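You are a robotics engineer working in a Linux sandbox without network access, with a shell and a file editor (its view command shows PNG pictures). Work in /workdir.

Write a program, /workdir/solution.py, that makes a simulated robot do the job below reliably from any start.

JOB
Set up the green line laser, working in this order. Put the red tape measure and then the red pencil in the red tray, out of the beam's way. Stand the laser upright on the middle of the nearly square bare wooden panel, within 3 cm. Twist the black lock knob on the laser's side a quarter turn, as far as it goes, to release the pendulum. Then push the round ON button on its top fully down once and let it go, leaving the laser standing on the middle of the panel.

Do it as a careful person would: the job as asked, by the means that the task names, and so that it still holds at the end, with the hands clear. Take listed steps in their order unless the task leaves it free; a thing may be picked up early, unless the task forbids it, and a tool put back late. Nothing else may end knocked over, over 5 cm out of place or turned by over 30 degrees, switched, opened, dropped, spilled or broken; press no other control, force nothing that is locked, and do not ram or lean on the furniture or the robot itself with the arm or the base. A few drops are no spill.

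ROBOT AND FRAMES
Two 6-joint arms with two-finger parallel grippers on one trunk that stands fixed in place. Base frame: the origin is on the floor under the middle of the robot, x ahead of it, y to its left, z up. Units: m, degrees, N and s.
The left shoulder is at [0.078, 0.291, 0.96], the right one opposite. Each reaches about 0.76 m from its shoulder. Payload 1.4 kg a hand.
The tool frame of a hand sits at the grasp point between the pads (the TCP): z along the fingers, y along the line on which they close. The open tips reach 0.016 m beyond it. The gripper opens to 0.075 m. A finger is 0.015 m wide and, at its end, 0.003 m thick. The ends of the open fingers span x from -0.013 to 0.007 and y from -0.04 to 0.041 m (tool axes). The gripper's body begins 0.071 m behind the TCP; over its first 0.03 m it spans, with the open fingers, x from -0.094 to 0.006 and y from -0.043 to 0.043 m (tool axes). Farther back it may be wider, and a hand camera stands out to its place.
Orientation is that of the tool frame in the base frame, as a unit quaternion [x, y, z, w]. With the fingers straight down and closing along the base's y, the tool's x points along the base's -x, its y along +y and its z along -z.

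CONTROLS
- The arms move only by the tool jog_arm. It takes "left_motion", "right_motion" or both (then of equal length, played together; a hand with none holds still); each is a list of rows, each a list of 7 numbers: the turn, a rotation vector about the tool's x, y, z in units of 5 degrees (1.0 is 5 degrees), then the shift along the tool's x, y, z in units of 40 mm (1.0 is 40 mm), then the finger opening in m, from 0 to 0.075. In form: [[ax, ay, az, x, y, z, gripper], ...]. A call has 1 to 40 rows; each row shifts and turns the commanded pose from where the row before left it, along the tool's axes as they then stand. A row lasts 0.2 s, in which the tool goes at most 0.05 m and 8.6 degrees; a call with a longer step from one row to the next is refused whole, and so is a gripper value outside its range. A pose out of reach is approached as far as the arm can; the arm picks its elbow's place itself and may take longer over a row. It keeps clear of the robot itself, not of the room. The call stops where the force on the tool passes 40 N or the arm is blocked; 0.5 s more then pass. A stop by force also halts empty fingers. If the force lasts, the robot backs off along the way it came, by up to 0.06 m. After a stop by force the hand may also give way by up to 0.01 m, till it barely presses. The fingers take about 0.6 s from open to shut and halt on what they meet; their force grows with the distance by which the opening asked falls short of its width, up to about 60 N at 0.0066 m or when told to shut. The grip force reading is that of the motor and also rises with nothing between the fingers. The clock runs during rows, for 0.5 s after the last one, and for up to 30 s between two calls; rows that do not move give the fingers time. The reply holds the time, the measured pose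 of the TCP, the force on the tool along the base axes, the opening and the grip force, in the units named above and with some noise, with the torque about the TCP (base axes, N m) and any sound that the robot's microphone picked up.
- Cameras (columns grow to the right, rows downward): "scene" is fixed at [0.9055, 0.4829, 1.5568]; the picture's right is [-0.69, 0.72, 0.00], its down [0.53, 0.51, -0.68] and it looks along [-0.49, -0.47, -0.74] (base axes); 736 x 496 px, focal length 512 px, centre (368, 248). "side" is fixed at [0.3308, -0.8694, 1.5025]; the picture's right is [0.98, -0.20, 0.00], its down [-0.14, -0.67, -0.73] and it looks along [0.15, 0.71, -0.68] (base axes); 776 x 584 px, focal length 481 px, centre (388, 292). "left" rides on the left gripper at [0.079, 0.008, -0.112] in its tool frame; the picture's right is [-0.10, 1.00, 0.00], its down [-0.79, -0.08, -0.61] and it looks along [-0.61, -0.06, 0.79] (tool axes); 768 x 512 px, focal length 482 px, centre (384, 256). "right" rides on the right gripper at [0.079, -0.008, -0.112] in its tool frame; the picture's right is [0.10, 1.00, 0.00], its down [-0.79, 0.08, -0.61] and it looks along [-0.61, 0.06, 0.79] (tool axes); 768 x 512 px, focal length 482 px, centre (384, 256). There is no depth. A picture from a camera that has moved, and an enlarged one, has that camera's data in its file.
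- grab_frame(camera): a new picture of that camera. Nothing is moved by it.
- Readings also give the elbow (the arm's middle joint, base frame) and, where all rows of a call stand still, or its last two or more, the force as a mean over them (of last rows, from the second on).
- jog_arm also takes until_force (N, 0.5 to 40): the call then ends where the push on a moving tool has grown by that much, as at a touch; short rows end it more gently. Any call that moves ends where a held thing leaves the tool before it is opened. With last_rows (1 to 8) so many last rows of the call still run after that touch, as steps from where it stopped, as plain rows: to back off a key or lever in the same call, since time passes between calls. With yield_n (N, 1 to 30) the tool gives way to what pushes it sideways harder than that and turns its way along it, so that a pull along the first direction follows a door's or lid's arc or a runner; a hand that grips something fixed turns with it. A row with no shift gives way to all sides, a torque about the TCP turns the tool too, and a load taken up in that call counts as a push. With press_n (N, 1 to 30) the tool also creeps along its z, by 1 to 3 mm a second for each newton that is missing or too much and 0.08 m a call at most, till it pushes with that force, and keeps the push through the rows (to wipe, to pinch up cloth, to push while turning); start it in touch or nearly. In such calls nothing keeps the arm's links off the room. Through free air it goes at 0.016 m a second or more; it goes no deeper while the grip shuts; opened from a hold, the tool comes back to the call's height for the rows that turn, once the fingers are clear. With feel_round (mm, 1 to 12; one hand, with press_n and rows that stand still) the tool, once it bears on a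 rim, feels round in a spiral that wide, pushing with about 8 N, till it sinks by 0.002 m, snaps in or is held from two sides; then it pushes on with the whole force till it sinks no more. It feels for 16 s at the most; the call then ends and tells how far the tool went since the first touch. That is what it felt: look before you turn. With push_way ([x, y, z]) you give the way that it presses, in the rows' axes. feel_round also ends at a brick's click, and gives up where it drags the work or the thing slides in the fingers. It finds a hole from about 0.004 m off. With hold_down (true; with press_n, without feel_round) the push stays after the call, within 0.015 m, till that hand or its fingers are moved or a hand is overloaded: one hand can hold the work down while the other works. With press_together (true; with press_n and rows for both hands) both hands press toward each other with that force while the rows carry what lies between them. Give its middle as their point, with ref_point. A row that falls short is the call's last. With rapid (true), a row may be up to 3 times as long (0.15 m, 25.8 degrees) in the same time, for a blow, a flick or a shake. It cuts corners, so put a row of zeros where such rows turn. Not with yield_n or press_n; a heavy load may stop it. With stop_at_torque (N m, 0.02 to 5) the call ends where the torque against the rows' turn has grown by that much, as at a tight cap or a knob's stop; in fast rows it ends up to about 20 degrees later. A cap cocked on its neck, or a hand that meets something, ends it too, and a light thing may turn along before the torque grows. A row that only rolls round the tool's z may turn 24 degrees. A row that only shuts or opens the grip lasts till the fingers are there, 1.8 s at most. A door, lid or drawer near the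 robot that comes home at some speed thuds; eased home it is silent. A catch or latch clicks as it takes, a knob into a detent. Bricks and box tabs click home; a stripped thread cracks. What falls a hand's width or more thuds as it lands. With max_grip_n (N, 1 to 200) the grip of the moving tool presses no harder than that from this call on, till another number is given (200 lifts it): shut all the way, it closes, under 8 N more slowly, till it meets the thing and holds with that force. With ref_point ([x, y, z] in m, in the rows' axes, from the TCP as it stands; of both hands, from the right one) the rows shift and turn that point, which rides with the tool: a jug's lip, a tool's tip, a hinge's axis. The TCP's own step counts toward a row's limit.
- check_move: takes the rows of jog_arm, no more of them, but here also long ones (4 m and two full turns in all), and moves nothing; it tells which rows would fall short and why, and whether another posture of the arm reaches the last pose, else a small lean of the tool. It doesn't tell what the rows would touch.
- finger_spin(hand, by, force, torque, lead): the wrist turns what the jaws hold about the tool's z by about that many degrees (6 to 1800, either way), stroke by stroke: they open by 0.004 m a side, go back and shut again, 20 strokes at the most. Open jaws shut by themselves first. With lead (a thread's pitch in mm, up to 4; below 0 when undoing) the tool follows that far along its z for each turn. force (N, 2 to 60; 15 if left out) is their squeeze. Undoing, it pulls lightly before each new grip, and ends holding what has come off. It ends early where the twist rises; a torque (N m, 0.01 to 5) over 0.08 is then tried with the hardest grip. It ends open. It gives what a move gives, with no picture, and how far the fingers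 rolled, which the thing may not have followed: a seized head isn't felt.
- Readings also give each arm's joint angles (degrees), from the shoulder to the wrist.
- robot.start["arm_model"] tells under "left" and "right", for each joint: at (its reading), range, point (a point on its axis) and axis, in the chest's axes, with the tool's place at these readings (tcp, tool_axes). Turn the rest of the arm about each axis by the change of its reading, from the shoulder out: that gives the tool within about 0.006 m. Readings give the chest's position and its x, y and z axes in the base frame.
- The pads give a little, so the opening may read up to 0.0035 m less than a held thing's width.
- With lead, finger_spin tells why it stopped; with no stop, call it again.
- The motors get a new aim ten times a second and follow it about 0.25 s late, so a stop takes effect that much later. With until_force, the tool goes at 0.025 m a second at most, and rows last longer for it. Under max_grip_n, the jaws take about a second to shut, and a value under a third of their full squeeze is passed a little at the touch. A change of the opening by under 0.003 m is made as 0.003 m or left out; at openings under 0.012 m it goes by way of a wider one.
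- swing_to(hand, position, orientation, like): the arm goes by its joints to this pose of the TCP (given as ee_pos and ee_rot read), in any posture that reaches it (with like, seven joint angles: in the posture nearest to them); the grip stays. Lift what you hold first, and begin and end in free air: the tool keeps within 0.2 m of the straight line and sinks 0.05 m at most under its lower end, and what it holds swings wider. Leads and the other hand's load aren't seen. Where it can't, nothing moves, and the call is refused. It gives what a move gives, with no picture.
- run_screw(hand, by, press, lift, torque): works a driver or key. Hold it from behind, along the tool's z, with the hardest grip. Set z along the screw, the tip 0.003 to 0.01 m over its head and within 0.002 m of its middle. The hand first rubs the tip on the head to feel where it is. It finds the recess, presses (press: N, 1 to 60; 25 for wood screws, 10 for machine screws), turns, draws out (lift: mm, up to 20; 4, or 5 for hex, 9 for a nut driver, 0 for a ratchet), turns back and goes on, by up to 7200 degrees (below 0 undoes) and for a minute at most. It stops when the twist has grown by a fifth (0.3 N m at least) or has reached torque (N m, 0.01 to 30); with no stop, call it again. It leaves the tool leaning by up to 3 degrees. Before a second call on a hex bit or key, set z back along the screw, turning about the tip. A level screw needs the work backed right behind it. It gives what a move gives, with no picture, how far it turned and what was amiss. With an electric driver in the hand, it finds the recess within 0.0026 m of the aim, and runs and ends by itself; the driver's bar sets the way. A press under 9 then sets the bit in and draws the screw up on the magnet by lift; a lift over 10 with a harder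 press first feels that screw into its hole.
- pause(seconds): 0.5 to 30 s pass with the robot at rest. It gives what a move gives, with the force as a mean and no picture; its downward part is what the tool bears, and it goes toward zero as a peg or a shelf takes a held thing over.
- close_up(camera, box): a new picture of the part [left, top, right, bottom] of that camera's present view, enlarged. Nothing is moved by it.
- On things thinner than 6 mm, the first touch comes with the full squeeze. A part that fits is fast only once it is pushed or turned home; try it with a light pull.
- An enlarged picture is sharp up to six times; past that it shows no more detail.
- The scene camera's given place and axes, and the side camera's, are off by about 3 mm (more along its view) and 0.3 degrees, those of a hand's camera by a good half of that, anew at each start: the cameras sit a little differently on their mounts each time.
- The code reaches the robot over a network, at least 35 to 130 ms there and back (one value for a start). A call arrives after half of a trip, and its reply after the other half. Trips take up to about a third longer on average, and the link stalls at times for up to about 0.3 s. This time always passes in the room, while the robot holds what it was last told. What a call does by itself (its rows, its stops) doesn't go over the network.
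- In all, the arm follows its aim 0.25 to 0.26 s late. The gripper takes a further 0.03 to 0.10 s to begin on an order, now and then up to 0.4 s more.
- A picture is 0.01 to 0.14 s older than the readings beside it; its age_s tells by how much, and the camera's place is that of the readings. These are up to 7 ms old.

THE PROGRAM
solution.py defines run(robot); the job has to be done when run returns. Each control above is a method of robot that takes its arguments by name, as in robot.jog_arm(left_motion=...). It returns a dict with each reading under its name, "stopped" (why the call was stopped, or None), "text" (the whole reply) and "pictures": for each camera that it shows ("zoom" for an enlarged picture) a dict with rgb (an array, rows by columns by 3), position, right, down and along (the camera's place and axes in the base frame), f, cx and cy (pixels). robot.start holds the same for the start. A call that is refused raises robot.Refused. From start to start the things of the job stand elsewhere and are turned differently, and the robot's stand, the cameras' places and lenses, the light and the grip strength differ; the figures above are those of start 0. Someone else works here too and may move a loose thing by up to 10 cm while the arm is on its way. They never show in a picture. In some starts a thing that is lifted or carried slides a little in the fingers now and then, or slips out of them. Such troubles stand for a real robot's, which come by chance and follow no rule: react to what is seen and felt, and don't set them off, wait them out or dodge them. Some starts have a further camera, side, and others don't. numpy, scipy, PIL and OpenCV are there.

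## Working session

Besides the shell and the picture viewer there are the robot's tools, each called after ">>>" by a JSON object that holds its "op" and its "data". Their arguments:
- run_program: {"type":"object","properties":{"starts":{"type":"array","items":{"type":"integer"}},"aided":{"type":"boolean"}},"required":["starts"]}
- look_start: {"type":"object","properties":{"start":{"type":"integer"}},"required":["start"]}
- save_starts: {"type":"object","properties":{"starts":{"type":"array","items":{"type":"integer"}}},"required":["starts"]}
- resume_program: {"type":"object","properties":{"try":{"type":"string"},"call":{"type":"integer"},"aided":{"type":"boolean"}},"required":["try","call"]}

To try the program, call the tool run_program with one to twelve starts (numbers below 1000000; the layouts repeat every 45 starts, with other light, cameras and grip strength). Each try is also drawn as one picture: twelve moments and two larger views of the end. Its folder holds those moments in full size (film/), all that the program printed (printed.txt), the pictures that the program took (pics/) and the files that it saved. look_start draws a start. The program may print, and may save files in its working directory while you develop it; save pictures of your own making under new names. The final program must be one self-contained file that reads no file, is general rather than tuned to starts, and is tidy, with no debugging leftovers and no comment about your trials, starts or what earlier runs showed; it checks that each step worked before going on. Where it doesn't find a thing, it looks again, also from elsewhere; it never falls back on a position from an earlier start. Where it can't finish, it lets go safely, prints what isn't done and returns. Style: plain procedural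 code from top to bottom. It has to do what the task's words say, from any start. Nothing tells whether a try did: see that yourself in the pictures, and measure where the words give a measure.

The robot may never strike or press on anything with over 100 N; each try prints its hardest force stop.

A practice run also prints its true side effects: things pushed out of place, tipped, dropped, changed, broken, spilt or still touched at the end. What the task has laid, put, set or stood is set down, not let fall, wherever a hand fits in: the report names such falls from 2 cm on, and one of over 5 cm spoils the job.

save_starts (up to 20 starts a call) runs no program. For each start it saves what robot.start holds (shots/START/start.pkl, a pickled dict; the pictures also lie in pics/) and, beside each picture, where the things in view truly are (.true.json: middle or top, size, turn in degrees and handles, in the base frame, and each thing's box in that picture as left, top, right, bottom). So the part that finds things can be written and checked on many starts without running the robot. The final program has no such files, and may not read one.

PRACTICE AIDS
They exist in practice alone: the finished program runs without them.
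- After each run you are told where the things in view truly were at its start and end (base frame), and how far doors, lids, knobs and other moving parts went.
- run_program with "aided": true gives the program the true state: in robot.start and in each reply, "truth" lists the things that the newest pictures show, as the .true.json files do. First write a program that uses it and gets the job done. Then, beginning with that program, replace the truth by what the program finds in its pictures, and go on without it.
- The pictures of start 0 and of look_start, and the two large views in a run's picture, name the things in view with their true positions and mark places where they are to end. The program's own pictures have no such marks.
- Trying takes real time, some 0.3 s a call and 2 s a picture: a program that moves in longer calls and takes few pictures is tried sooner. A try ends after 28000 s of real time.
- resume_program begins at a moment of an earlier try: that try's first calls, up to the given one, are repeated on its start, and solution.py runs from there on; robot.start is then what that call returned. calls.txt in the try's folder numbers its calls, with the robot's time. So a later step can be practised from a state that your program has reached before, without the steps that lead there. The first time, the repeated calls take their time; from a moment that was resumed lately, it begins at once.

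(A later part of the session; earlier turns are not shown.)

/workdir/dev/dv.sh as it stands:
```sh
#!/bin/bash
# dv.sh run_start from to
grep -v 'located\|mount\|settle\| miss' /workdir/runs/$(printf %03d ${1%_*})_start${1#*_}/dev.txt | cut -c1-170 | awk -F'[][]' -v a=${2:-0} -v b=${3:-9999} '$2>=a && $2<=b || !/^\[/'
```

>>> {"op": "run_program", "data": {"starts": [297,252,387,27,72,162,207,59,81,82]}}

```text
start 297: the program ran to its end; ended at 277 s after 192 calls; force stops 0; side effects: none; picture: runs/033_start297/film.png
truly, at the start (base frame, m): tape measure middle [0.184, -0.464, 0.737], turned 78.0 degrees; coffee pod tray middle [0.03, -0.629, 0.745], turned 146.0 degrees; carpenter's pencil middle [0.245, -0.422, 0.724], turned 131.0 degrees; line laser middle [0.427, -0.12, 0.77], turned -22.0 degrees; bare wood panel middle [0.292, -0.303, 0.729], turned 45.0 degrees; laser pendulum lock middle [0.407, -0.171, 0.778], turned to 0.0 degrees (shut 0.0, open 90.0); line laser power button middle [0.433, -0.106, 0.822], slid to -0.0 (shut 0.0, open 0.004); drywall screw middle [0.435, -0.52, 0.78], slid to 0.0 (shut 0.0, open 0.021); drywall screw middle [0.378, -0.576, 0.78], slid to 0.0 (shut 0.0, open 0.021); drywall screw middle [0.322, -0.633, 0.78], slid to 0.0 (shut 0.0, open 0.021); plasterboard screw sample middle [0.41, -0.608, 0.748], turned -135.0 degrees; cordless orbital sander switch middle [0.566, -0.34, 0.786], turned to -0.0 degrees (shut 0.0, open 50.0); battery pack release latch middle [0.229, -0.693, 0.75], turned to -0.0 degrees (shut 0.0, open 14.0); battery pack middle [0.196, -0.733, 0.75], turned -135.0 degrees; battery pack test button middle [0.632, -0.448, 0.816], slid to -0.0 (shut 0.0, open 0.004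); cordless orbital sander middle [0.623, -0.397, 0.779], turned -135.0 degrees
truly, at the end (base frame, m): tape measure middle [0.082, -0.62, 0.741], turned 42.0 degrees; coffee pod tray middle [0.03, -0.629, 0.745], turned 146.0 degrees; carpenter's pencil middle [0.032, -0.644, 0.728], turned 116.0 degrees; line laser middle [0.293, -0.303, 0.788], turned 164.0 degrees; bare wood panel middle [0.292, -0.303, 0.729], turned 45.0 degrees; laser pendulum lock middle [0.308, -0.251, 0.796], turned to 90.0 degrees (shut 0.0, open 90.0); line laser power button middle [0.289, -0.317, 0.84], slid to -0.0 (shut 0.0, open 0.004); drywall screw middle [0.435, -0.52, 0.78], slid to 0.0 (shut 0.0, open 0.021); drywall screw middle [0.378, -0.576, 0.78], slid to 0.0 (shut 0.0, open 0.021); drywall screw middle [0.322, -0.633, 0.78], slid to 0.0 (shut 0.0, open 0.021); plasterboard screw sample middle [0.41, -0.608, 0.748], turned -135.0 degrees; cordless orbital sander switch middle [0.566, -0.34, 0.786], turned to -0.0 degrees (shut 0.0, open 50.0); drywall screw middle [0.499, -0.583, 0.759], slid to 0.021 (shut 0.0, open 0.021); battery pack release latch middle [0.229, -0.693, 0.75], turned to -0.0 degrees (shut 0.0, open 14.0); drywall screw middle [0.385, -0.697, 0.759], slid to 0.021 (shut 0.0, open 0.021); battery pack test button middle [0.632, -0.448, 0.816], slid to -0.0 (shut 0.0, open 0.004)
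truly, parts that move: laser pendulum lock turns from 0 (shut) to 90 (open) degrees: 0 at the start, 0 to 90 on the way, 90 at the end; line laser power button slides from 0 (shut) to 4 (open) mm: -0 at the start, -0 to 4 on the way, -0 at the end; drywall screw slides from 0 (shut) to 21 (open) mm: 0 at the start, 0 to 21 on the way, 21 at the end; cordless orbital sander switch turns from 0 (shut) to 50 (open) degrees: -0 at the start, -0 to -0 on the way, -0 at the end; battery pack release latch turns from 0 (shut) to 14 (open) degrees: -0 at the start, -0 to -0 on the way, -0 at the end; battery pack test button slides from 0 (shut) to 4 (open) mm: -0 at the start, -0 to -0 on the way, -0 at the end; cordless drill driver trigger slides from 0 (shut) to 8 (open) mm: -0 at the start, -0 to -0 on the way, -0 at the end; cordless orbital sander dust fan turns from 0 (shut) to 360 (open) degrees: 0 at the start, 0 to 0 on the way, 0 at the end

start 252: the program ran to its end; ended at 303 s after 201 calls; force stops 0; side effects: none; picture: runs/033_start252/film.png
truly, at the start (base frame, m): tape measure middle [0.184, -0.464, 0.737], turned 78.0 degrees; coffee pod tray middle [0.03, -0.629, 0.745], turned 146.0 degrees; carpenter's pencil middle [0.245, -0.422, 0.724], turned 131.0 degrees; line laser middle [0.427, -0.12, 0.77], turned -22.0 degrees; bare wood panel middle [0.292, -0.303, 0.729], turned 45.0 degrees; laser pendulum lock middle [0.407, -0.171, 0.778], turned to 0.0 degrees (shut 0.0, open 90.0); line laser power button middle [0.433, -0.106, 0.822], slid to -0.0 (shut 0.0, open 0.004); drywall screw middle [0.435, -0.52, 0.78], slid to 0.0 (shut 0.0, open 0.021); drywall screw middle [0.378, -0.576, 0.78], slid to 0.0 (shut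 0.0, open 0.021); drywall screw middle [0.322, -0.633, 0.78], slid to 0.0 (shut 0.0, open 0.021); cordless orbital sander switch middle [0.566, -0.34, 0.786], turned to -0.0 degrees (shut 0.0, open 50.0); plasterboard screw sample middle [0.41, -0.608, 0.748], turned -135.0 degrees; drywall screw middle [0.499, -0.583, 0.759], slid to 0.021 (shut 0.0, open 0.021); battery pack test button middle [0.632, -0.448, 0.816], slid to -0.0 (shut 0.0, open 0.004); cordless orbital sander middle [0.623, -0.397, 0.779], turned -135.0 degrees; cordless orbital sander dust fan middle [0.601, -0.375, 0.742], turned to 0.0 degrees (shut 0.0, open 360.0)
truly, at the end (base frame, m): tape measure middle [0.05, -0.678, 0.741], turned 57.0 degrees; coffee pod tray middle [0.03, -0.629, 0.745], turned 146.0 degrees; carpenter's pencil middle [0.041, -0.591, 0.728], turned 146.0 degrees; line laser middle [0.296, -0.302, 0.788], turned 164.0 degrees; bare wood panel middle [0.292, -0.303, 0.729], turned 45.0 degrees; laser pendulum lock middle [0.311, -0.25, 0.796], turned to 90.0 degrees (shut 0.0, open 90.0); line laser power button middle [0.292, -0.317, 0.84], slid to -0.0 (shut 0.0, open 0.004); drywall screw middle [0.435, -0.52, 0.78], slid to 0.0 (shut 0.0, open 0.021); drywall screw middle [0.378, -0.576, 0.78], slid to 0.0 (shut 0.0, open 0.021); drywall screw middle [0.322, -0.633, 0.78], slid to 0.0 (shut 0.0, open 0.021); plasterboard screw sample middle [0.41, -0.608, 0.748], turned -135.0 degrees; cordless orbital sander switch middle [0.566, -0.34, 0.786], turned to -0.0 degrees (shut 0.0, open 50.0); drywall screw middle [0.499, -0.583, 0.759], slid to 0.021 (shut 0.0, open 0.021); battery pack release latch middle [0.229, -0.693, 0.75], turned to -0.0 degrees (shut 0.0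, open 14.0); drywall screw middle [0.385, -0.697, 0.759], slid to 0.021 (shut 0.0, open 0.021); battery pack test button middle [0.632, -0.448, 0.816], slid to -0.0 (shut 0.0, open 0.004)
truly, parts that move: laser pendulum lock turns from 0 (shut) to 90 (open) degrees: 0 at the start, 0 to 90 on the way, 90 at the end; line laser power button slides from 0 (shut) to 4 (open) mm: -0 at the start, -0 to 4 on the way, -0 at the end; drywall screw slides from 0 (shut) to 21 (open) mm: 0 at the start, 0 to 21 on the way, 21 at the end; cordless orbital sander switch turns from 0 (shut) to 50 (open) degrees: -0 at the start, -0 to -0 on the way, -0 at the end; battery pack test button slides from 0 (shut) to 4 (open) mm: -0 at the start, -0 to -0 on the way, -0 at the end; cordless orbital sander dust fan turns from 0 (shut) to 360 (open) degrees: 0 at the start, 0 to 0 on the way, 0 at the end; battery pack release latch turns from 0 (shut) to 14 (open) degrees: -0 at the start, -0 to -0 on the way, -0 at the end; cordless drill driver trigger slides from 0 (shut) to 8 (open) mm: -0 at the start, -0 to -0 on the way, -0 at the end

start 387: the program ran to its end; ended at 282 s after 202 calls; force stops 0; side effects: none; picture: runs/033_start387/film.png
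truly, at the start (base frame, m): tape measure middle [0.184, -0.464, 0.737], turned 78.0 degrees; coffee pod tray middle [0.03, -0.629, 0.745], turned 146.0 degrees; carpenter's pencil middle [0.245, -0.422, 0.724], turned 131.0 degrees; line laser middle [0.427, -0.12, 0.77], turned -22.0 degrees; bare wood panel middle [0.292, -0.303, 0.729], turned 45.0 degrees; laser pendulum lock middle [0.407, -0.171, 0.778], turned to 0.0 degrees (shut 0.0, open 90.0); line laser power button middle [0.433, -0.106, 0.822], slid to -0.0 (shut 0.0, open 0.004); drywall screw middle [0.435, -0.52, 0.78], slid to 0.0 (shut 0.0, open 0.021); drywall screw middle [0.378, -0.576, 0.78], slid to 0.0 (shut 0.0, open 0.021); cordless orbital sander switch middle [0.566, -0.34, 0.786], turned to -0.0 degrees (shut 0.0, open 50.0); drywall screw middle [0.322, -0.633, 0.78], slid to 0.0 (shut 0.0, open 0.021); plasterboard screw sample middle [0.41, -0.608, 0.748], turned -135.0 degrees; drywall screw middle [0.499, -0.583, 0.759], slid to 0.021 (shut 0.0, open 0.021); battery pack test button middle [0.632, -0.448, 0.816], slid to -0.0 (shut 0.0, open 0.004); cordless orbital sander middle [0.623, -0.397, 0.779], turned -135.0 degrees; cordless orbital sander dust fan middle [0.601, -0.375, 0.742], turned to 0.0 degrees (shut 0.0, open 360.0)
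truly, at the end (base frame, m): tape measure middle [0.081, -0.621, 0.741], turned 42.0 degrees; coffee pod tray middle [0.027, -0.63, 0.745], turned 146.0 degrees; carpenter's pencil middle [0.012, -0.638, 0.728], turned 116.0 degrees; line laser middle [0.292, -0.304, 0.788], turned 165.0 degrees; bare wood panel middle [0.292, -0.303, 0.729], turned 45.0 degrees; laser pendulum lock middle [0.306, -0.252, 0.796], turned to 90.0 degrees (shut 0.0, open 90.0); line laser power button middle [0.288, -0.319, 0.84], slid to -0.0 (shut 0.0, open 0.004); drywall screw middle [0.435, -0.52, 0.78], slid to 0.0 (shut 0.0, open 0.021); drywall screw middle [0.378, -0.576, 0.78], slid to 0.0 (shut 0.0, open 0.021); drywall screw middle [0.322, -0.633, 0.78], slid to 0.0 (shut 0.0, open 0.021); plasterboard screw sample middle [0.41, -0.608, 0.748], turned -135.0 degrees; cordless orbital sander switch middle [0.566, -0.34, 0.786], turned to -0.0 degrees (shut 0.0, open 50.0); drywall screw middle [0.499, -0.583, 0.759], slid to 0.021 (shut 0.0, open 0.021); battery pack release latch middle [0.229, -0.693, 0.75], turned to -0.0 degrees (shut 0.0, open 14.0); drywall screw middle [0.385, -0.697, 0.759], slid to 0.021 (shut 0.0, open 0.021); battery pack test button middle [0.632, -0.448, 0.816], slid to -0.0 (shut 0.0, open 0.004)
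truly, parts that move: laser pendulum lock turns from 0 (shut) to 90 (open) degrees: 0 at the start, 0 to 90 on the way, 90 at the end; line laser power button slides from 0 (shut) to 4 (open) mm: -0 at the start, -0 to 4 on the way, -0 at the end; drywall screw slides from 0 (shut) to 21 (open) mm: 0 at the start, 0 to 21 on the way, 21 at the end; cordless orbital sander switch turns from 0 (shut) to 50 (open) degrees: -0 at the start, -0 to -0 on the way, -0 at the end; battery pack test button slides from 0 (shut) to 4 (open) mm: -0 at the start, -0 to -0 on the way, -0 at the end; cordless orbital sander dust fan turns from 0 (shut) to 360 (open) degrees: 0 at the start, 0 to 0 on the way, 0 at the end; battery pack release latch turns from 0 (shut) to 14 (open) degrees: -0 at the start, -0 to -0 on the way, -0 at the end; cordless drill driver trigger slides from 0 (shut) to 8 (open) mm: -0 at the start, -0 to -0 on the way, -0 at the end

start 27: the program ran to its end; ended at 283 s after 200 calls; force stops 0; side effects: none; picture: runs/033_start27/film.png
truly, at the start (base frame, m): tape measure middle [0.184, -0.464, 0.737], turned 78.0 degrees; coffee pod tray middle [0.03, -0.629, 0.745], turned 146.0 degrees; carpenter's pencil middle [0.245, -0.422, 0.724], turned 131.0 degrees; line laser middle [0.427, -0.12, 0.77], turned -22.0 degrees; bare wood panel middle [0.292, -0.303, 0.729], turned 45.0 degrees; laser pendulum lock middle [0.407, -0.171, 0.778], turned to 0.0 degrees (shut 0.0, open 90.0); line laser power button middle [0.433, -0.106, 0.822], slid to -0.0 (shut 0.0, open 0.004); drywall screw middle [0.435, -0.52, 0.78], slid to 0.0 (shut 0.0, open 0.021); cordless orbital sander switch middle [0.566, -0.34, 0.786],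 turned to -0.0 degrees (shut 0.0, open 50.0); drywall screw middle [0.378, -0.576, 0.78], slid to 0.0 (shut 0.0, open 0.021); cordless orbital sander middle [0.623, -0.397, 0.779], turned -135.0 degrees; cordless orbital sander dust fan middle [0.601, -0.375, 0.742], turned to 0.0 degrees (shut 0.0, open 360.0); plasterboard screw sample middle [0.41, -0.608, 0.748], turned -135.0 degrees; battery pack test button middle [0.632, -0.448, 0.816], slid to -0.0 (shut 0.0, open 0.004); drywall screw middle [0.499, -0.583, 0.759], slid to 0.021 (shut 0.0, open 0.021); battery pack middle [0.662, -0.436, 0.793], turned -135.0 degrees
truly, at the end (base frame, m): tape measure middle [0.099, -0.634, 0.741], turned 23.0 degrees; coffee pod tray middle [0.029, -0.629, 0.745], turned 146.0 degrees; carpenter's pencil middle [0.016, -0.61, 0.728], turned 101.0 degrees; line laser middle [0.295, -0.309, 0.788], turned 165.0 degrees; bare wood panel middle [0.292, -0.304, 0.729], turned 45.0 degrees; laser pendulum lock middle [0.309, -0.256, 0.796], turned to 90.0 degrees (shut 0.0, open 90.0); line laser power button middle [0.291, -0.323, 0.84], slid to -0.0 (shut 0.0, open 0.004); drywall screw middle [0.435, -0.52, 0.78], slid to 0.0 (shut 0.0, open 0.021); drywall screw middle [0.378, -0.576, 0.78], slid to 0.0 (shut 0.0, open 0.021); drywall screw middle [0.322, -0.633, 0.78], slid to 0.0 (shut 0.0, open 0.021); plasterboard screw sample middle [0.41, -0.608, 0.748], turned -135.0 degrees; cordless orbital sander switch middle [0.566, -0.34, 0.786], turned to -0.0 degrees (shut 0.0, open 50.0); drywall screw middle [0.499, -0.583, 0.759], slid to 0.021 (shut 0.0, open 0.021); battery pack release latch middle [0.229, -0.693, 0.75], turned to -0.0 degrees (shut 0.0, open 14.0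); drywall screw middle [0.385, -0.697, 0.759], slid to 0.021 (shut 0.0, open 0.021); battery pack test button middle [0.632, -0.448, 0.816], slid to -0.0 (shut 0.0, open 0.004)
truly, parts that move: laser pendulum lock turns from 0 (shut) to 90 (open) degrees: 0 at the start, 0 to 90 on the way, 90 at the end; line laser power button slides from 0 (shut) to 4 (open) mm: -0 at the start, -0 to 4 on the way, -0 at the end; drywall screw slides from 0 (shut) to 21 (open) mm: 0 at the start, 0 to 21 on the way, 21 at the end; cordless orbital sander switch turns from 0 (shut) to 50 (open) degrees: -0 at the start, -0 to -0 on the way, -0 at the end; cordless orbital sander dust fan turns from 0 (shut) to 360 (open) degrees: 0 at the start, 0 to 0 on the way, 0 at the end; battery pack test button slides from 0 (shut) to 4 (open) mm: -0 at the start, -0 to -0 on the way, -0 at the end; battery pack release latch turns from 0 (shut) to 14 (open) degrees: -0 at the start, -0 to -0 on the way, -0 at the end; cordless drill driver trigger slides from 0 (shut) to 8 (open) mm: -0 at the start, -0 to -0 on the way, -0 at the end

start 72: the program ran to its end; ended at 286 s after 197 calls; force stops 0; side effects: none; picture: runs/033_start72/film.png
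truly, at the start (base frame, m): tape measure middle [0.184, -0.464, 0.737], turned 78.0 degrees; coffee pod tray middle [0.03, -0.629, 0.745], turned 146.0 degrees; carpenter's pencil middle [0.245, -0.422, 0.724], turned 131.0 degrees; line laser middle [0.427, -0.12, 0.77], turned -22.0 degrees; bare wood panel middle [0.292, -0.303, 0.729], turned 45.0 degrees; laser pendulum lock middle [0.407, -0.171, 0.778], turned to 0.0 degrees (shut 0.0, open 90.0); line laser power button middle [0.433, -0.106, 0.822], slid to -0.0 (shut 0.0, open 0.004); drywall screw middle [0.435, -0.52, 0.78], slid to 0.0 (shut 0.0, open 0.021); drywall screw middle [0.378, -0.576, 0.78], slid to 0.0 (shut 0.0, open 0.021); drywall screw middle [0.322, -0.633, 0.78], slid to 0.0 (shut 0.0, open 0.021); plasterboard screw sample middle [0.41, -0.608, 0.748], turned -135.0 degrees; cordless orbital sander switch middle [0.566, -0.34, 0.786], turned to -0.0 degrees (shut 0.0, open 50.0); battery pack release latch middle [0.229, -0.693, 0.75], turned to -0.0 degrees (shut 0.0, open 14.0); drywall screw middle [0.385, -0.697, 0.759], slid to 0.021 (shut 0.0, open 0.021); battery pack test button middle [0.632, -0.448, 0.816], slid to -0.0 (shut 0.0, open 0.004); cordless orbital sander middle [0.623, -0.397, 0.779], turned -135.0 degrees
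truly, at the end (base frame, m): tape measure middle [0.107, -0.63, 0.741], turned 24.0 degrees; coffee pod tray middle [0.03, -0.629, 0.745], turned 146.0 degrees; carpenter's pencil middle [0.02, -0.605, 0.728], turned 101.0 degrees; line laser middle [0.295, -0.302, 0.788], turned 165.0 degrees; bare wood panel middle [0.292, -0.303, 0.729], turned 45.0 degrees; laser pendulum lock middle [0.308, -0.249, 0.796], turned to 90.0 degrees (shut 0.0, open 90.0); line laser power button middle [0.291, -0.316, 0.84], slid to -0.0 (shut 0.0, open 0.004); drywall screw middle [0.435, -0.52, 0.78], slid to 0.0 (shut 0.0, open 0.021); drywall screw middle [0.378, -0.576, 0.78], slid to 0.0 (shut 0.0, open 0.021); drywall screw middle [0.322, -0.633, 0.78], slid to 0.0 (shut 0.0, open 0.021); plasterboard screw sample middle [0.41, -0.608, 0.748], turned -135.0 degrees; cordless orbital sander switch middle [0.566, -0.34, 0.786], turned to -0.0 degrees (shut 0.0, open 50.0); drywall screw middle [0.499, -0.583, 0.759], slid to 0.021 (shut 0.0, open 0.021); battery pack release latch middle [0.229, -0.693, 0.75], turned to -0.0 degrees (shut 0.0, open 14.0); drywall screw middle [0.385, -0.697, 0.759], slid to 0.021 (shut 0.0, open 0.021); battery pack test button middle [0.632, -0.448, 0.816], slid to -0.0 (shut 0.0, open 0.004)
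truly, parts that move: laser pendulum lock turns from 0 (shut) to 90 (open) degrees: 0 at the start, 0 to 90 on the way, 90 at the end; line laser power button slides from 0 (shut) to 4 (open) mm: -0 at the start, -0 to 4 on the way, -0 at the end; drywall screw slides from 0 (shut) to 21 (open) mm: 0 at the start, 0 to 21 on the way, 21 at the end; cordless orbital sander switch turns from 0 (shut) to 50 (open) degrees: -0 at the start, -0 to -0 on the way, -0 at the end; battery pack release latch turns from 0 (shut) to 14 (open) degrees: -0 at the start, -0 to -0 on the way, -0 at the end; battery pack test button slides from 0 (shut) to 4 (open) mm: -0 at the start, -0 to -0 on the way, -0 at the end; cordless drill driver trigger slides from 0 (shut) to 8 (open) mm: -0 at the start, -0 to -0 on the way, -0 at the end; cordless drill driver chuck turns from 0 (shut) to 360 (open) degrees: 0 at the start, 0 to 0 on the way, 0 at the end

start 162: the program ran to its end; ended at 327 s after 242 calls; force stops 0; side effects: screw board was pushed out of place; picture: runs/033_start162/film.png
truly, at the start (base frame, m): tape measure middle [0.184, -0.464, 0.737], turned 78.0 degrees; coffee pod tray middle [0.03, -0.629, 0.745], turned 146.0 degrees; carpenter's pencil middle [0.245, -0.422, 0.724], turned 131.0 degrees; line laser middle [0.427, -0.12, 0.77], turned -22.0 degrees; bare wood panel middle [0.292, -0.303, 0.729], turned 45.0 degrees; laser pendulum lock middle [0.407, -0.171, 0.778], turned to 0.0 degrees (shut 0.0, open 90.0); line laser power button middle [0.433, -0.106, 0.822], slid to -0.0 (shut 0.0, open 0.004); drywall screw middle [0.435, -0.52, 0.78], slid to 0.0 (shut 0.0, open 0.021); drywall screw middle [0.378, -0.576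, 0.78], slid to 0.0 (shut 0.0, open 0.021); drywall screw middle [0.322, -0.633, 0.78], slid to 0.0 (shut 0.0, open 0.021); cordless orbital sander switch middle [0.566, -0.34, 0.786], turned to -0.0 degrees (shut 0.0, open 50.0); plasterboard screw sample middle [0.41, -0.608, 0.748], turned -135.0 degrees; drywall screw middle [0.499, -0.583, 0.759], slid to 0.021 (shut 0.0, open 0.021); battery pack release latch middle [0.229, -0.693, 0.75], turned to -0.0 degrees (shut 0.0, open 14.0); battery pack test button middle [0.632, -0.448, 0.816], slid to -0.0 (shut 0.0, open 0.004); cordless orbital sander middle [0.623, -0.397, 0.779], turned -135.0 degrees
truly, at the end (base frame, m): tape measure middle [0.082, -0.62, 0.741], turned 65.0 degrees; coffee pod tray middle [0.027, -0.632, 0.745], turned 146.0 degrees; carpenter's pencil middle [0.006, -0.655, 0.728], turned 131.0 degrees; line laser middle [0.293, -0.305, 0.788], turned 164.0 degrees; bare wood panel middle [0.292, -0.303, 0.729], turned 45.0 degrees; laser pendulum lock middle [0.308, -0.253, 0.796], turned to 90.0 degrees (shut 0.0, open 90.0); line laser power button middle [0.289, -0.32, 0.84], slid to -0.0 (shut 0.0, open 0.004); drywall screw middle [0.364, -0.536, 0.78], slid to 0.0 (shut 0.0, open 0.021); drywall screw middle [0.322, -0.604, 0.78], slid to 0.0 (shut 0.0, open 0.021); drywall screw middle [0.28, -0.672, 0.78], slid to 0.0 (shut 0.0, open 0.021); drywall screw middle [0.441, -0.583, 0.759], slid to 0.021 (shut 0.0, open 0.021); plasterboard screw sample middle [0.36, -0.628, 0.748], turned -122.0 degrees; cordless orbital sander switch middle [0.566, -0.34, 0.786], turned to -0.0 degrees (shut 0.0, open 50.0); battery pack test button middle [0.632, -0.448, 0.816], slid to -0.0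 (shut 0.0, open 0.004); drywall screw middle [0.357, -0.719, 0.759], slid to 0.021 (shut 0.0, open 0.021); battery pack middle [0.195, -0.733, 0.75], turned -135.0 degrees
truly, parts that move: laser pendulum lock turns from 0 (shut) to 90 (open) degrees: 0 at the start, 0 to 90 on the way, 90 at the end; line laser power button slides from 0 (shut) to 4 (open) mm: -0 at the start, -0 to 4 on the way, -0 at the end; drywall screw slides from 0 (shut) to 21 (open) mm: 0 at the start, 0 to 21 on the way, 21 at the end; cordless orbital sander switch turns from 0 (shut) to 50 (open) degrees: -0 at the start, -0 to -0 on the way, -0 at the end; battery pack release latch turns from 0 (shut) to 14 (open) degrees: -0 at the start, -0 to -0 on the way, -0 at the end; battery pack test button slides from 0 (shut) to 4 (open) mm: -0 at the start, -0 to -0 on the way, -0 at the end; cordless drill driver trigger slides from 0 (shut) to 8 (open) mm: -0 at the start, -0 to -0 on the way, -0 at the end; cordless orbital sander dust fan turns from 0 (shut) to 360 (open) degrees: 0 at the start, 0 to 0 on the way, 0 at the end

start 207: the program ran to its end; ended at 78 s after 57 calls; force stops 0; side effects: none; picture: runs/033_start207/film.png
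truly, at the start (base frame, m): tape measure middle [0.184, -0.464, 0.737], turned 78.0 degrees; coffee pod tray middle [0.03, -0.629, 0.745], turned 146.0 degrees; carpenter's pencil middle [0.245, -0.422, 0.724], turned 131.0 degrees; line laser middle [0.427, -0.12, 0.77], turned -22.0 degrees; bare wood panel middle [0.292, -0.303, 0.729], turned 45.0 degrees; laser pendulum lock middle [0.407, -0.171, 0.778], turned to 0.0 degrees (shut 0.0, open 90.0); line laser power button middle [0.433, -0.106, 0.822], slid to -0.0 (shut 0.0, open 0.004); drywall screw middle [0.435, -0.52, 0.78], slid to 0.0 (shut 0.0, open 0.021); drywall screw middle [0.378, -0.576, 0.78], slid to 0.0 (shut 0.0, open 0.021); cordless orbital sander switch middle [0.566, -0.34, 0.786], turned to -0.0 degrees (shut 0.0, open 50.0); drywall screw middle [0.322, -0.633, 0.78], slid to 0.0 (shut 0.0, open 0.021); plasterboard screw sample middle [0.41, -0.608, 0.748], turned -135.0 degrees; cordless orbital sander middle [0.623, -0.397, 0.779], turned -135.0 degrees
truly, at the end (base frame, m): tape measure middle [0.14, -0.438, 0.737], turned 76.0 degrees; coffee pod tray middle [0.03, -0.629, 0.745], turned 146.0 degrees; carpenter's pencil middle [0.245, -0.422, 0.724], turned 131.0 degrees; line laser middle [0.427, -0.12, 0.77], turned -22.0 degrees; bare wood panel middle [0.292, -0.303, 0.729], turned 45.0 degrees; laser pendulum lock middle [0.407, -0.171, 0.778], turned to 0.0 degrees (shut 0.0, open 90.0); line laser power button middle [0.433, -0.106, 0.822], slid to -0.0 (shut 0.0, open 0.004); drywall screw middle [0.435, -0.52, 0.78], slid to 0.0 (shut 0.0, open 0.021); drywall screw middle [0.378, -0.576, 0.78], slid to 0.0 (shut 0.0, open 0.021); drywall screw middle [0.322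, -0.633, 0.78], slid to 0.0 (shut 0.0, open 0.021); plasterboard screw sample middle [0.41, -0.608, 0.748], turned -135.0 degrees; cordless orbital sander switch middle [0.566, -0.34, 0.786], turned to -0.0 degrees (shut 0.0, open 50.0); drywall screw middle [0.499, -0.583, 0.759], slid to 0.021 (shut 0.0, open 0.021); battery pack release latch middle [0.229, -0.693, 0.75], turned to -0.0 degrees (shut 0.0, open 14.0); drywall screw middle [0.385, -0.697, 0.759], slid to 0.021 (shut 0.0, open 0.021); battery pack test button middle [0.632, -0.448, 0.816], slid to -0.0 (shut 0.0, open 0.004)
truly, parts that move: laser pendulum lock turns from 0 (shut) to 90 (open) degrees: 0 at the start, 0 to 0 on the way, 0 at the end; line laser power button slides from 0 (shut) to 4 (open) mm: -0 at the start, -0 to -0 on the way, -0 at the end; drywall screw slides from 0 (shut) to 21 (open) mm: 0 at the start, 0 to 21 on the way, 21 at the end; cordless orbital sander switch turns from 0 (shut) to 50 (open) degrees: -0 at the start, -0 to -0 on the way, -0 at the end; battery pack release latch turns from 0 (shut) to 14 (open) degrees: -0 at the start, -0 to -0 on the way, -0 at the end; battery pack test button slides from 0 (shut) to 4 (open) mm: -0 at the start, -0 to -0 on the way, -0 at the end; cordless drill driver trigger slides from 0 (shut) to 8 (open) mm: -0 at the start, -0 to -0 on the way, -0 at the end
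Stopped, as the tape is out of reach. Not done: tape measure in the tray, pencil in the tray, laser on the panel, knob twisted, button pushed, laser left on the middle of the panel.

start 59: the program ran to its end; ended at 304 s after 220 calls; force stops 0; side effects: none; picture: runs/033_start59/film.png
truly, at the start (base frame, m): tape measure middle [0.557, -0.311, 0.737], turned -150.0 degrees; coffee pod tray middle [0.569, -0.5, 0.745], turned 171.0 degrees; carpenter's pencil middle [0.687, -0.142, 0.724], turned 81.0 degrees; line laser middle [0.574, 0.239, 0.77], turned -69.0 degrees; bare wood panel middle [0.531, 0.019, 0.729], turned -173.0 degrees; laser pendulum lock middle [0.523, 0.219, 0.778], turned to 0.0 degrees (shut 0.0, open 90.0); line laser power button middle [0.588, 0.244, 0.822], slid to -0.0 (shut 0.0, open 0.004)
truly, at the end (base frame, m): tape measure middle [0.511, -0.466, 0.741], turned -173.0 degrees; coffee pod tray middle [0.569, -0.5, 0.745], turned 171.0 degrees; carpenter's pencil middle [0.575, -0.538, 0.728], turned 6.0 degrees; line laser middle [0.534, 0.025, 0.788], turned -121.0 degrees; bare wood panel middle [0.531, 0.019, 0.729], turned -173.0 degrees; laser pendulum lock middle [0.488, 0.052, 0.796], turned to 90.0 degrees (shut 0.0, open 90.0); line laser power button middle [0.547, 0.017, 0.84], slid to -0.0 (shut 0.0, open 0.004)
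truly, parts that move: laser pendulum lock turns from 0 (shut) to 90 (open) degrees: 0 at the start, 0 to 90 on the way, 90 at the end; line laser power button slides from 0 (shut) to 4 (open) mm: -0 at the start, -0 to 4 on the way, -0 at the end; cordless orbital sander switch turns from 0 (shut) to 50 (open) degrees: -0 at the start, -0 to -0 on the way, -0 at the end; cordless orbital sander dust fan turns from 0 (shut) to 360 (open) degrees: 0 at the start, 0 to 0 on the way, 0 at the end; drywall screw slides from 0 (shut) to 21 (open) mm: 0 at the start, 0 to 21 on the way, 21 at the end; battery pack test button slides from 0 (shut) to 4 (open) mm: -0 at the start, -0 to -0 on the way, -0 at the end; battery pack release latch turns from 0 (shut) to 14 (open) degrees: -0 at the start, -0 to -0 on the way, -0 at the end; cordless drill driver trigger slides from 0 (shut) to 8 (open) mm: -0 at the start, -0 to -0 on the way, -0 at the end

start 81: the program ran to its end; ended at 313 s after 236 calls; force stops 0; side effects: none; picture: runs/033_start81/film.png
truly, at the start (base frame, m): tape measure middle [0.444, -0.217, 0.737], turned 25.0 degrees; coffee pod tray middle [0.541, -0.434, 0.745], turned -75.0 degrees; carpenter's pencil middle [0.605, -0.168, 0.724], turned -72.0 degrees; line laser middle [0.433, 0.36, 0.77], turned 153.0 degrees; bare wood panel middle [0.531, 0.052, 0.729], turned -7.0 degrees; laser pendulum lock middle [0.458, 0.408, 0.778], turned to 0.0 degrees (shut 0.0, open 90.0); line laser power button middle [0.426, 0.346, 0.822], slid to -0.0 (shut 0.0, open 0.004)
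truly, at the end (base frame, m): tape measure middle [0.52, -0.483, 0.741], turned 1.0 degrees; coffee pod tray middle [0.539, -0.435, 0.745], turned -75.0 degrees; carpenter's pencil middle [0.575, -0.437, 0.728], turned -75.0 degrees; line laser middle [0.531, 0.052, 0.788], turned -54.0 degrees; bare wood panel middle [0.531, 0.052, 0.729], turned -7.0 degrees; laser pendulum lock middle [0.488, 0.02, 0.796], turned to 90.0 degrees (shut 0.0, open 90.0); line laser power button middle [0.544, 0.06, 0.84], slid to -0.0 (shut 0.0, open 0.004)
truly, parts that move: laser pendulum lock turns from 0 (shut) to 90 (open) degrees: 0 at the start, 0 to 90 on the way, 90 at the end; line laser power button slides from 0 (shut) to 4 (open) mm: -0 at the start, -0 to 4 on the way, -0 at the end; cordless orbital sander switch turns from 0 (shut) to 50 (open) degrees: -0 at the start, -0 to -0 on the way, -0 at the end; cordless orbital sander dust fan turns from 0 (shut) to 360 (open) degrees: 0 at the start, 0 to 0 on the way, 0 at the end; battery pack test button slides from 0 (shut) to 4 (open) mm: -0 at the start, -0 to -0 on the way, -0 at the end; battery pack release latch turns from 0 (shut) to 14 (open) degrees: -0 at the start, -0 to -0 on the way, -0 at the end; drywall screw slides from 0 (shut) to 21 (open) mm: 0 at the start, 0 to 21 on the way, 0 at the end; cordless drill driver trigger slides from 0 (shut) to 8 (open) mm: -0 at the start, -0 to -0 on the way, -0 at the end

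start 82: the program ran to its end; ended at 294 s after 220 calls; force stops 0; side effects: none; picture: runs/033_start82/film.png
truly, at the start (base frame, m): tape measure middle [0.517, -0.134, 0.737], turned 41.0 degrees; coffee pod tray middle [0.548, -0.436, 0.745], turned -92.0 degrees; carpenter's pencil middle [0.618, -0.192, 0.724], turned 86.0 degrees; line laser middle [0.654, 0.264, 0.77], turned -55.0 degrees; bare wood panel middle [0.519, 0.075, 0.729], turned -83.0 degrees; laser pendulum lock middle [0.61, 0.233, 0.778], turned to 0.0 degrees (shut 0.0, open 90.0); line laser power button middle [0.666, 0.272, 0.822], slid to -0.0 (shut 0.0, open 0.004)
truly, at the end (base frame, m): tape measure middle [0.588, -0.393, 0.741], turned 14.0 degrees; coffee pod tray middle [0.55, -0.437, 0.745], turned -92.0 degrees; carpenter's pencil middle [0.506, -0.424, 0.728], turned 73.0 degrees; line laser middle [0.52, 0.077, 0.788], turned -61.0 degrees; bare wood panel middle [0.519, 0.075, 0.729], turned -83.0 degrees; laser pendulum lock middle [0.472, 0.051, 0.796], turned to 90.0 degrees (shut 0.0, open 90.0); line laser power button middle [0.533, 0.085, 0.84], slid to -0.0 (shut 0.0, open 0.004)
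truly, parts that move: laser pendulum lock turns from 0 (shut) to 90 (open) degrees: 0 at the start, 0 to 90 on the way, 90 at the end; line laser power button slides from 0 (shut) to 4 (open) mm: -0 at the start, -0 to 4 on the way, -0 at the end; cordless orbital sander switch turns from 0 (shut) to 50 (open) degrees: -0 at the start, -0 to -0 on the way, -0 at the end; cordless orbital sander dust fan turns from 0 (shut) to 360 (open) degrees: 0 at the start, 0 to 0 on the way, 0 at the end; drywall screw slides from 0 (shut) to 21 (open) mm: 0 at the start, 0 to 21 on the way, 0 at the end; battery pack test button slides from 0 (shut) to 4 (open) mm: -0 at the start, -0 to -0 on the way, -0 at the end; battery pack release latch turns from 0 (shut) to 14 (open) degrees: -0 at the start, -0 to -0 on the way, -0 at the end; cordless drill driver trigger slides from 0 (shut) to 8 (open) mm: -0 at the start, -0 to -0 on the way, -0 at the end
```

```bash
cd /workdir/dev; export OMP_NUM_THREADS=1; python an.py 33 | cut -c1-200; ./dv.sh 33_162 40 140 | grep -v -e mount -e located | cut -c1-160
```

```text
== 033_start162
   [7] confirm panel f3072 0.37 [ 4.1 0.9 -0.2 -0.5] [0.1502 0.9083] 0.7224 121.1
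   [48] miss [-5.2 4.3 0.9 0.3 0.9 0.5] 92
   [56] confirm tape f482 0.0 [0. 0. 0. 0.] [ 0.1775 -0.4637] 0.72 77.2
   [58] failure noted
   [60] confirm tape f3072 0.0 [-0. 0. 0. 0.] [ 0.1775 -0.4637] 0.72 77.2
   [109] STOP stopped in row 6 (right hand): the held thing left the tool; the commanded pose is now the measured one False [0.0, 0.2, -0.4] [-51. 25. 11
   [136] down [ 1.1 -6.2 9.7 -1.3 -0.1 0.1] [-0.9, 1.0, 9.7] 0.0108
   [151] miss [-0.9 3.1 2.3 -1.3 -0.3 -0.1] 96
   [169] hold 0.62 [ 0.7 0.9 -5.2 0.9 -0.9 -0.3] 0.0697
   [202] miss [ 3.6 3.5 -2.5 0.2 0.5 0.2] 43
   side tar6.6/3.4 tar1.4/0.8 per5.6/1.5 per2.6/0.9 r0.75 c223 lar3.7/0.3 c7 twl1.3 -44 45 c8 prr0.0 pT/-4.4 p1/-4.8 c8
== 033_start207
   [42] confirm tray f1526 0.43 [ 0.3 -0.3 0. -0.2] [ 0.0321 -0.6361] 0.7232 -34.0
   [52] confirm tape f482 0.03 [-19.8 22.1 0. 35.4] [ 0.1668 -0.4506] 0.7179 112.8
   [54] failure noted
   [55] confirm tray f1530 0.48 [-0.1 -0.1 0. 0.1] [ 0.0316 -0.6359] 0.7213 -33.7
   [56] confirm tape f3189 1.0 [-43.3 26.4 0. -2.2] [ 0.1433 -0.4463] 0.7216 75.2
   tar4.4/2.4 tar31.6/24.8
== 033_start252
   [45] miss [ 1.9 4.8 -0.1 -0.1 0.4 0.4] 78
   [48] confirm tape f482 0.0 [-0. -0. 0. 0.] [ 0.1838 -0.4631] 0.72 76.7
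   [50] failure noted
   [52] confirm tape f2927 0.0 [0. 0. 0. 0.] [ 0.1838 -0.4631] 0.72 76.7
   [73] down [ 0.2 -5.2 6.1 -1.2 0.2 0.2] [-0.9, 3.3, 7.1] 0.0673
   [104] miss [ 2.7 -0.4 -5.9 0.9 -0.1 0.2] 39
   [123] hold 0.6 [ 1.9 4.2 -6.9 1.5 -0.8 0.1] 0.0698
   [142] hold 0.48 [-0.2 1.1 -0.3 0.7 0.2 0.2] 0.0698
   [164] miss [ 2.5 2.5 -7.7 0.4 0. 0.2] 23
   tar5.7/2.7 tar1.3/0.6 per3.7/1.3 r0.81 c223 lar3.1/0.3 c8 twl1.2 -44 45 c4 prr0.0 pT/-3.1 p1/-3.7 c7
== 033_start27
   [16] confirm laser f681 0.86 [13. -0. -3.1 -0.4] [ 0.4388 -0.1245] 0.7194 -22.2
   [43] miss [-0.4 -3.2 5. -0.5 -0.1 -0.4] 75
   [45] confirm tape f3435 0.0 [0. 0. 0. 0.] [ 0.1958 -0.4688] 0.72 77.0
   [99] miss [ 5.2 2.2 -7.2 0.7 -0.3 -0.1] 24
   [105] confirm laser f3435 0.85 [12.7 0.4 -3.7 -0.4] [ 0.4385 -0.1241] 0.7188 -22.2
   [166] miss [ 4.6 -14.8 -4.7 0.2 -0.7 0.4] 35
   side tar4.6/2.6 per4.2/1.4 r0.89 c226 lar3.9/0.3 c2 twl2.2 -44 45 c5 prr0.0 pT/-3.9 p1/-4.2 c5
== 033_start297
   [43] confirm tape f3414 0.47 [ 0.1 0.6 0. -17. ] [ 0.179 -0.4639] 0.7203 60.4
   [89] down [ 0.5 1.6 9.3 0.2 -0.1 -0.2] [-0.1, 6.6, 7.7] 0.0109
   [95] miss [ 2.1 1.3 -6.6 0.9 -0.5 0. ] 64
   [152] miss [ 3.1 3. -2.6 0.3 -0.3 0.6] 44
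   tar5.9/2.9 per5.5/1.4 r0.78 c227 lar3.8/0.3 c5 twl1.1 -45 46 c5 prr0.0 pT/-3.8 p1/-4.2 c4
== 033_start387
   [16] confirm tray f527 1.0 [ 9.6 -8.1 0. 0.1] [ 0.032 -0.6284] 0.7243 146.2
   [49] confirm tape f3414 0.61 [-0.2 0.5 0. -3.8] [ 0.1775 -0.459 ] 0.7224 73.1
   [77] shove pencil 61.8 -20 10
   [96] down [-0.4 -1.1 8.8 -0.1 -0. -0.3] [0.7, -0.2, 10.5] 0.011
   [102] miss [ 2.2 1.5 -7.8 1.2 -0.4 0.4] 23
   side tar7.1/2.8 per5.9/1.9 r0.81 c226 lar3.8/0.3 c3 twl1.7 -45 45 c4 prr0.0 pT/-3.4 p1/-3.9 c4
== 033_start59
   [66] confirm pencil f3025 0.66 [-0.1 -0.3 0. -0. ] [ 0.6838 -0.148 ] 0.72 80.7
   [66] shove pencil 1.5 0 40
   [81] shoved [ 4.3 -0.1 3.1] [8.1, 1.4, -3.5]
   [85] confirm pencil f3006 0.0 [0. 0. 0. 0.] [ 0.6853 -0.1489] 0.72 80.5
   tar1.0/0.3 per47.8/6.2 per2.3/0.8 r1.00 c220 lal0.4/0.1 c3 twl0.1 -45 45 c4 prl1.3 pT/-2.1 p1/-3.2 c4
== 033_start72
   [69] confirm pencil f3298 0.53 [-2.2 2. 0. -0.6] [ 0.2463 -0.4291] 0.72 -49.0
   [107] miss [ 0.1 -5.4 0.1 -1.2 -0.6 -0. ] 41
   [157] miss [ 3.8 3.7 3.3 0.5 -0.2 0.1] 68
   side tar4.8/2.3 per4.3/1.3 r0.85 c225 lar2.8/0.3 c0 twl1.6 -45 45 c2 prr0.0 pT/-4.6 p1/-5.0 c2
== 033_start81
   [71] shove pencil 0.7 0 30
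   [84] shoved [4.1 2.8 2.7] [3.2, 1.6, -1.0]
   [88] confirm pencil f2696 0.0 [0. 0. 0. 0.] [ 0.5993 -0.155 ] 0.72 -72.3
   side tar0.4/0.3 per4.8/2.6 per1.2/1.0 r1.00 c323 lal3.5/0.6 c2 twr0.2 -45 45 c2 prl1.0 pT/-3.0 p1/-3.4 c2
== 033_start82
   [14] confirm tray f653 0.89 [ 5.6 -10.7 0. 0.1] [ 0.5521 -0.4444] 0.7235 87.6
   [70] shove pencil 0.6 0 30
   [82] shoved [7.2 0.4 1.9] [4.6, -0.9, -2.0]
   [86] confirm pencil f2681 0.0 [0. 0. 0. 0.] [ 0.6179 -0.2001] 0.72 86.0
   side tar0.6/0.4 per4.6/3.0 per1.5/0.3 r1.00 c230 lal0.5/0.4 c2 twr0.1 -45 45 c2 prl0.7 pT/-4.1 p1/-4.4 c2
[49] confirm tray f1028 0.97 [-0.  0.  0.  0.] [ 0.0228 -0.6233] 0.7268 -33.8
[50] confirm tape f3072 1.0 [-0.1  0.   0.  -0. ] [ 0.1774 -0.4634] 0.7275 77.6
[50] plan tape right 6.6 3.4 [-36.44   0.08] [ 0.074 -0.618  0.724]
[53] confirm tape f482 1.0 [ 0.1 -0.3  0.  -0.4] [ 0.1775 -0.4637] 0.725 77.2
[56] confirm tape f482 0.0 [0. 0. 0. 0.] [ 0.1775 -0.4637] 0.72 77.2
[58] failure noted
[59] confirm tray f1028 0.97 [ 0.1 -0.   0.   0. ] [ 0.0229 -0.6233] 0.727 -33.8
[60] confirm tape f3072 0.0 [-0.  0.  0.  0.] [ 0.1775 -0.4637] 0.72 77.2
[63] confirm tape f3072 1.0 [-0.2  2.2 -2.2 70.4] [ 0.2029 -0.5447] 0.7303 72.1
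[63] plan tape right 1.4 0.8 [-3.91  0.  ] [ 0.074 -0.618  0.724]
[66] confirm tape f482 1.0 [-2.5 -1.3  0.  -0.3] [ 0.2004 -0.546 ] 0.7258 71.9
[69] confirm tape f482 1.0 [-1.1 -1.8  0.  -0.4] [ 0.1993 -0.5478] 0.7256 71.5
[72] confirm tape f482 1.0 [-0.2 -0.7  0.   0.6] [ 0.1991 -0.5485] 0.7256 72.1
[76] width tape 0.0693 [-0.1  1.1 -1.1]
[79] confirm tray f1028 0.69 [-0.1 -0.   0.  -0. ] [ 0.0228 -0.6234] 0.7269 -33.8
[81] carried 0.0684 [ 4.4 -2.   3.3]
[85] down [-1.  -2.7  4.2 -0.7  0.  -0.2] [0.2, 3.6, 6.7] 0.0684
[86] relaxed [-1.8 -2.6  4.4 -0.6  0.  -0.3] [-1.0, 3.2, 3.5]
[90] confirm tape f482 1.0 [ 0.1 -1.5 -4.4  8.4] [ 0.0727 -0.6226] 0.7343 64.3
[91] confirm tray f1028 0.67 [ 0.1 -0.1  0.  -0.1] [ 0.023  -0.6234] 0.727 -33.9
[92] confirm pencil f3051 1.0 [ 0.1 -0.   0.  -0. ] [ 0.2456 -0.4243] 0.72 -48.7
[92] plan pencil right 5.6 1.5 [-45.21   0.08] [ 0.023 -0.623  0.724]
[95] confirm pencil f482 1.0 [0.4 0.1 0.  0. ] [ 0.246  -0.4242] 0.72 -48.6
[98] confirm pencil f482 1.0 [-0.6 -1.5  0.   0.1] [ 0.2454 -0.4257] 0.72 -48.5
[101] confirm pencil f482 1.0 [-0.3 -1.1  0.  -0.3] [ 0.2452 -0.4268] 0.72 -48.8
[106] width pencil 0.011 [-0.5  0.8 -1.8]
[109]   STOP stopped in row 6 (right hand): the held thing left the tool; the commanded pose is now the measured one False [0.0, 0.2, -0.4] [-51.  25. 113.  33.
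[112] confirm tray f1026 0.97 [-0.1  0.1  0.   0.1] [ 0.0229 -0.6234] 0.7267 -33.8
[113] confirm pencil f2821 1.0 [ 14.5  10.1 -79.5  -1.6] [ 0.2574 -0.5037] 0.72 -56.7
[113] plan pencil right 2.6 0.9 [7.83 0.04] [ 0.004 -0.651  0.724]
[116] confirm pencil f482 0.97 [ 0.8 -2.1  0.   0.1] [ 0.2583 -0.5058] 0.72 -56.5
[119] confirm pencil f482 1.0 [-1.  -2.7  0.  -0.1] [ 0.2572 -0.5086] 0.72 -56.6
[122] confirm pencil f482 1.0 [ 0.6 -0.6  0.   0. ] [ 0.2579 -0.5091] 0.72 -56.6
[127] width pencil 0.0108 [ 1.2 -0.4 -3. ]
[131] confirm tray f1028 0.83 [-0. -0.  0.  0.] [ 0.0228 -0.6234] 0.7269 -33.8
[133] carried 0.0108 [ -6.7 -11.8 -12.6]
[136] down [ 1.1 -6.2  9.7 -1.3 -0.1  0.1] [-0.9, 1.0, 9.7] 0.0108
[137] relaxed [ 0.1 -6.6 10.5 -1.3 -0.4 -0. ] [1.2, 0.0, 4.3]
```

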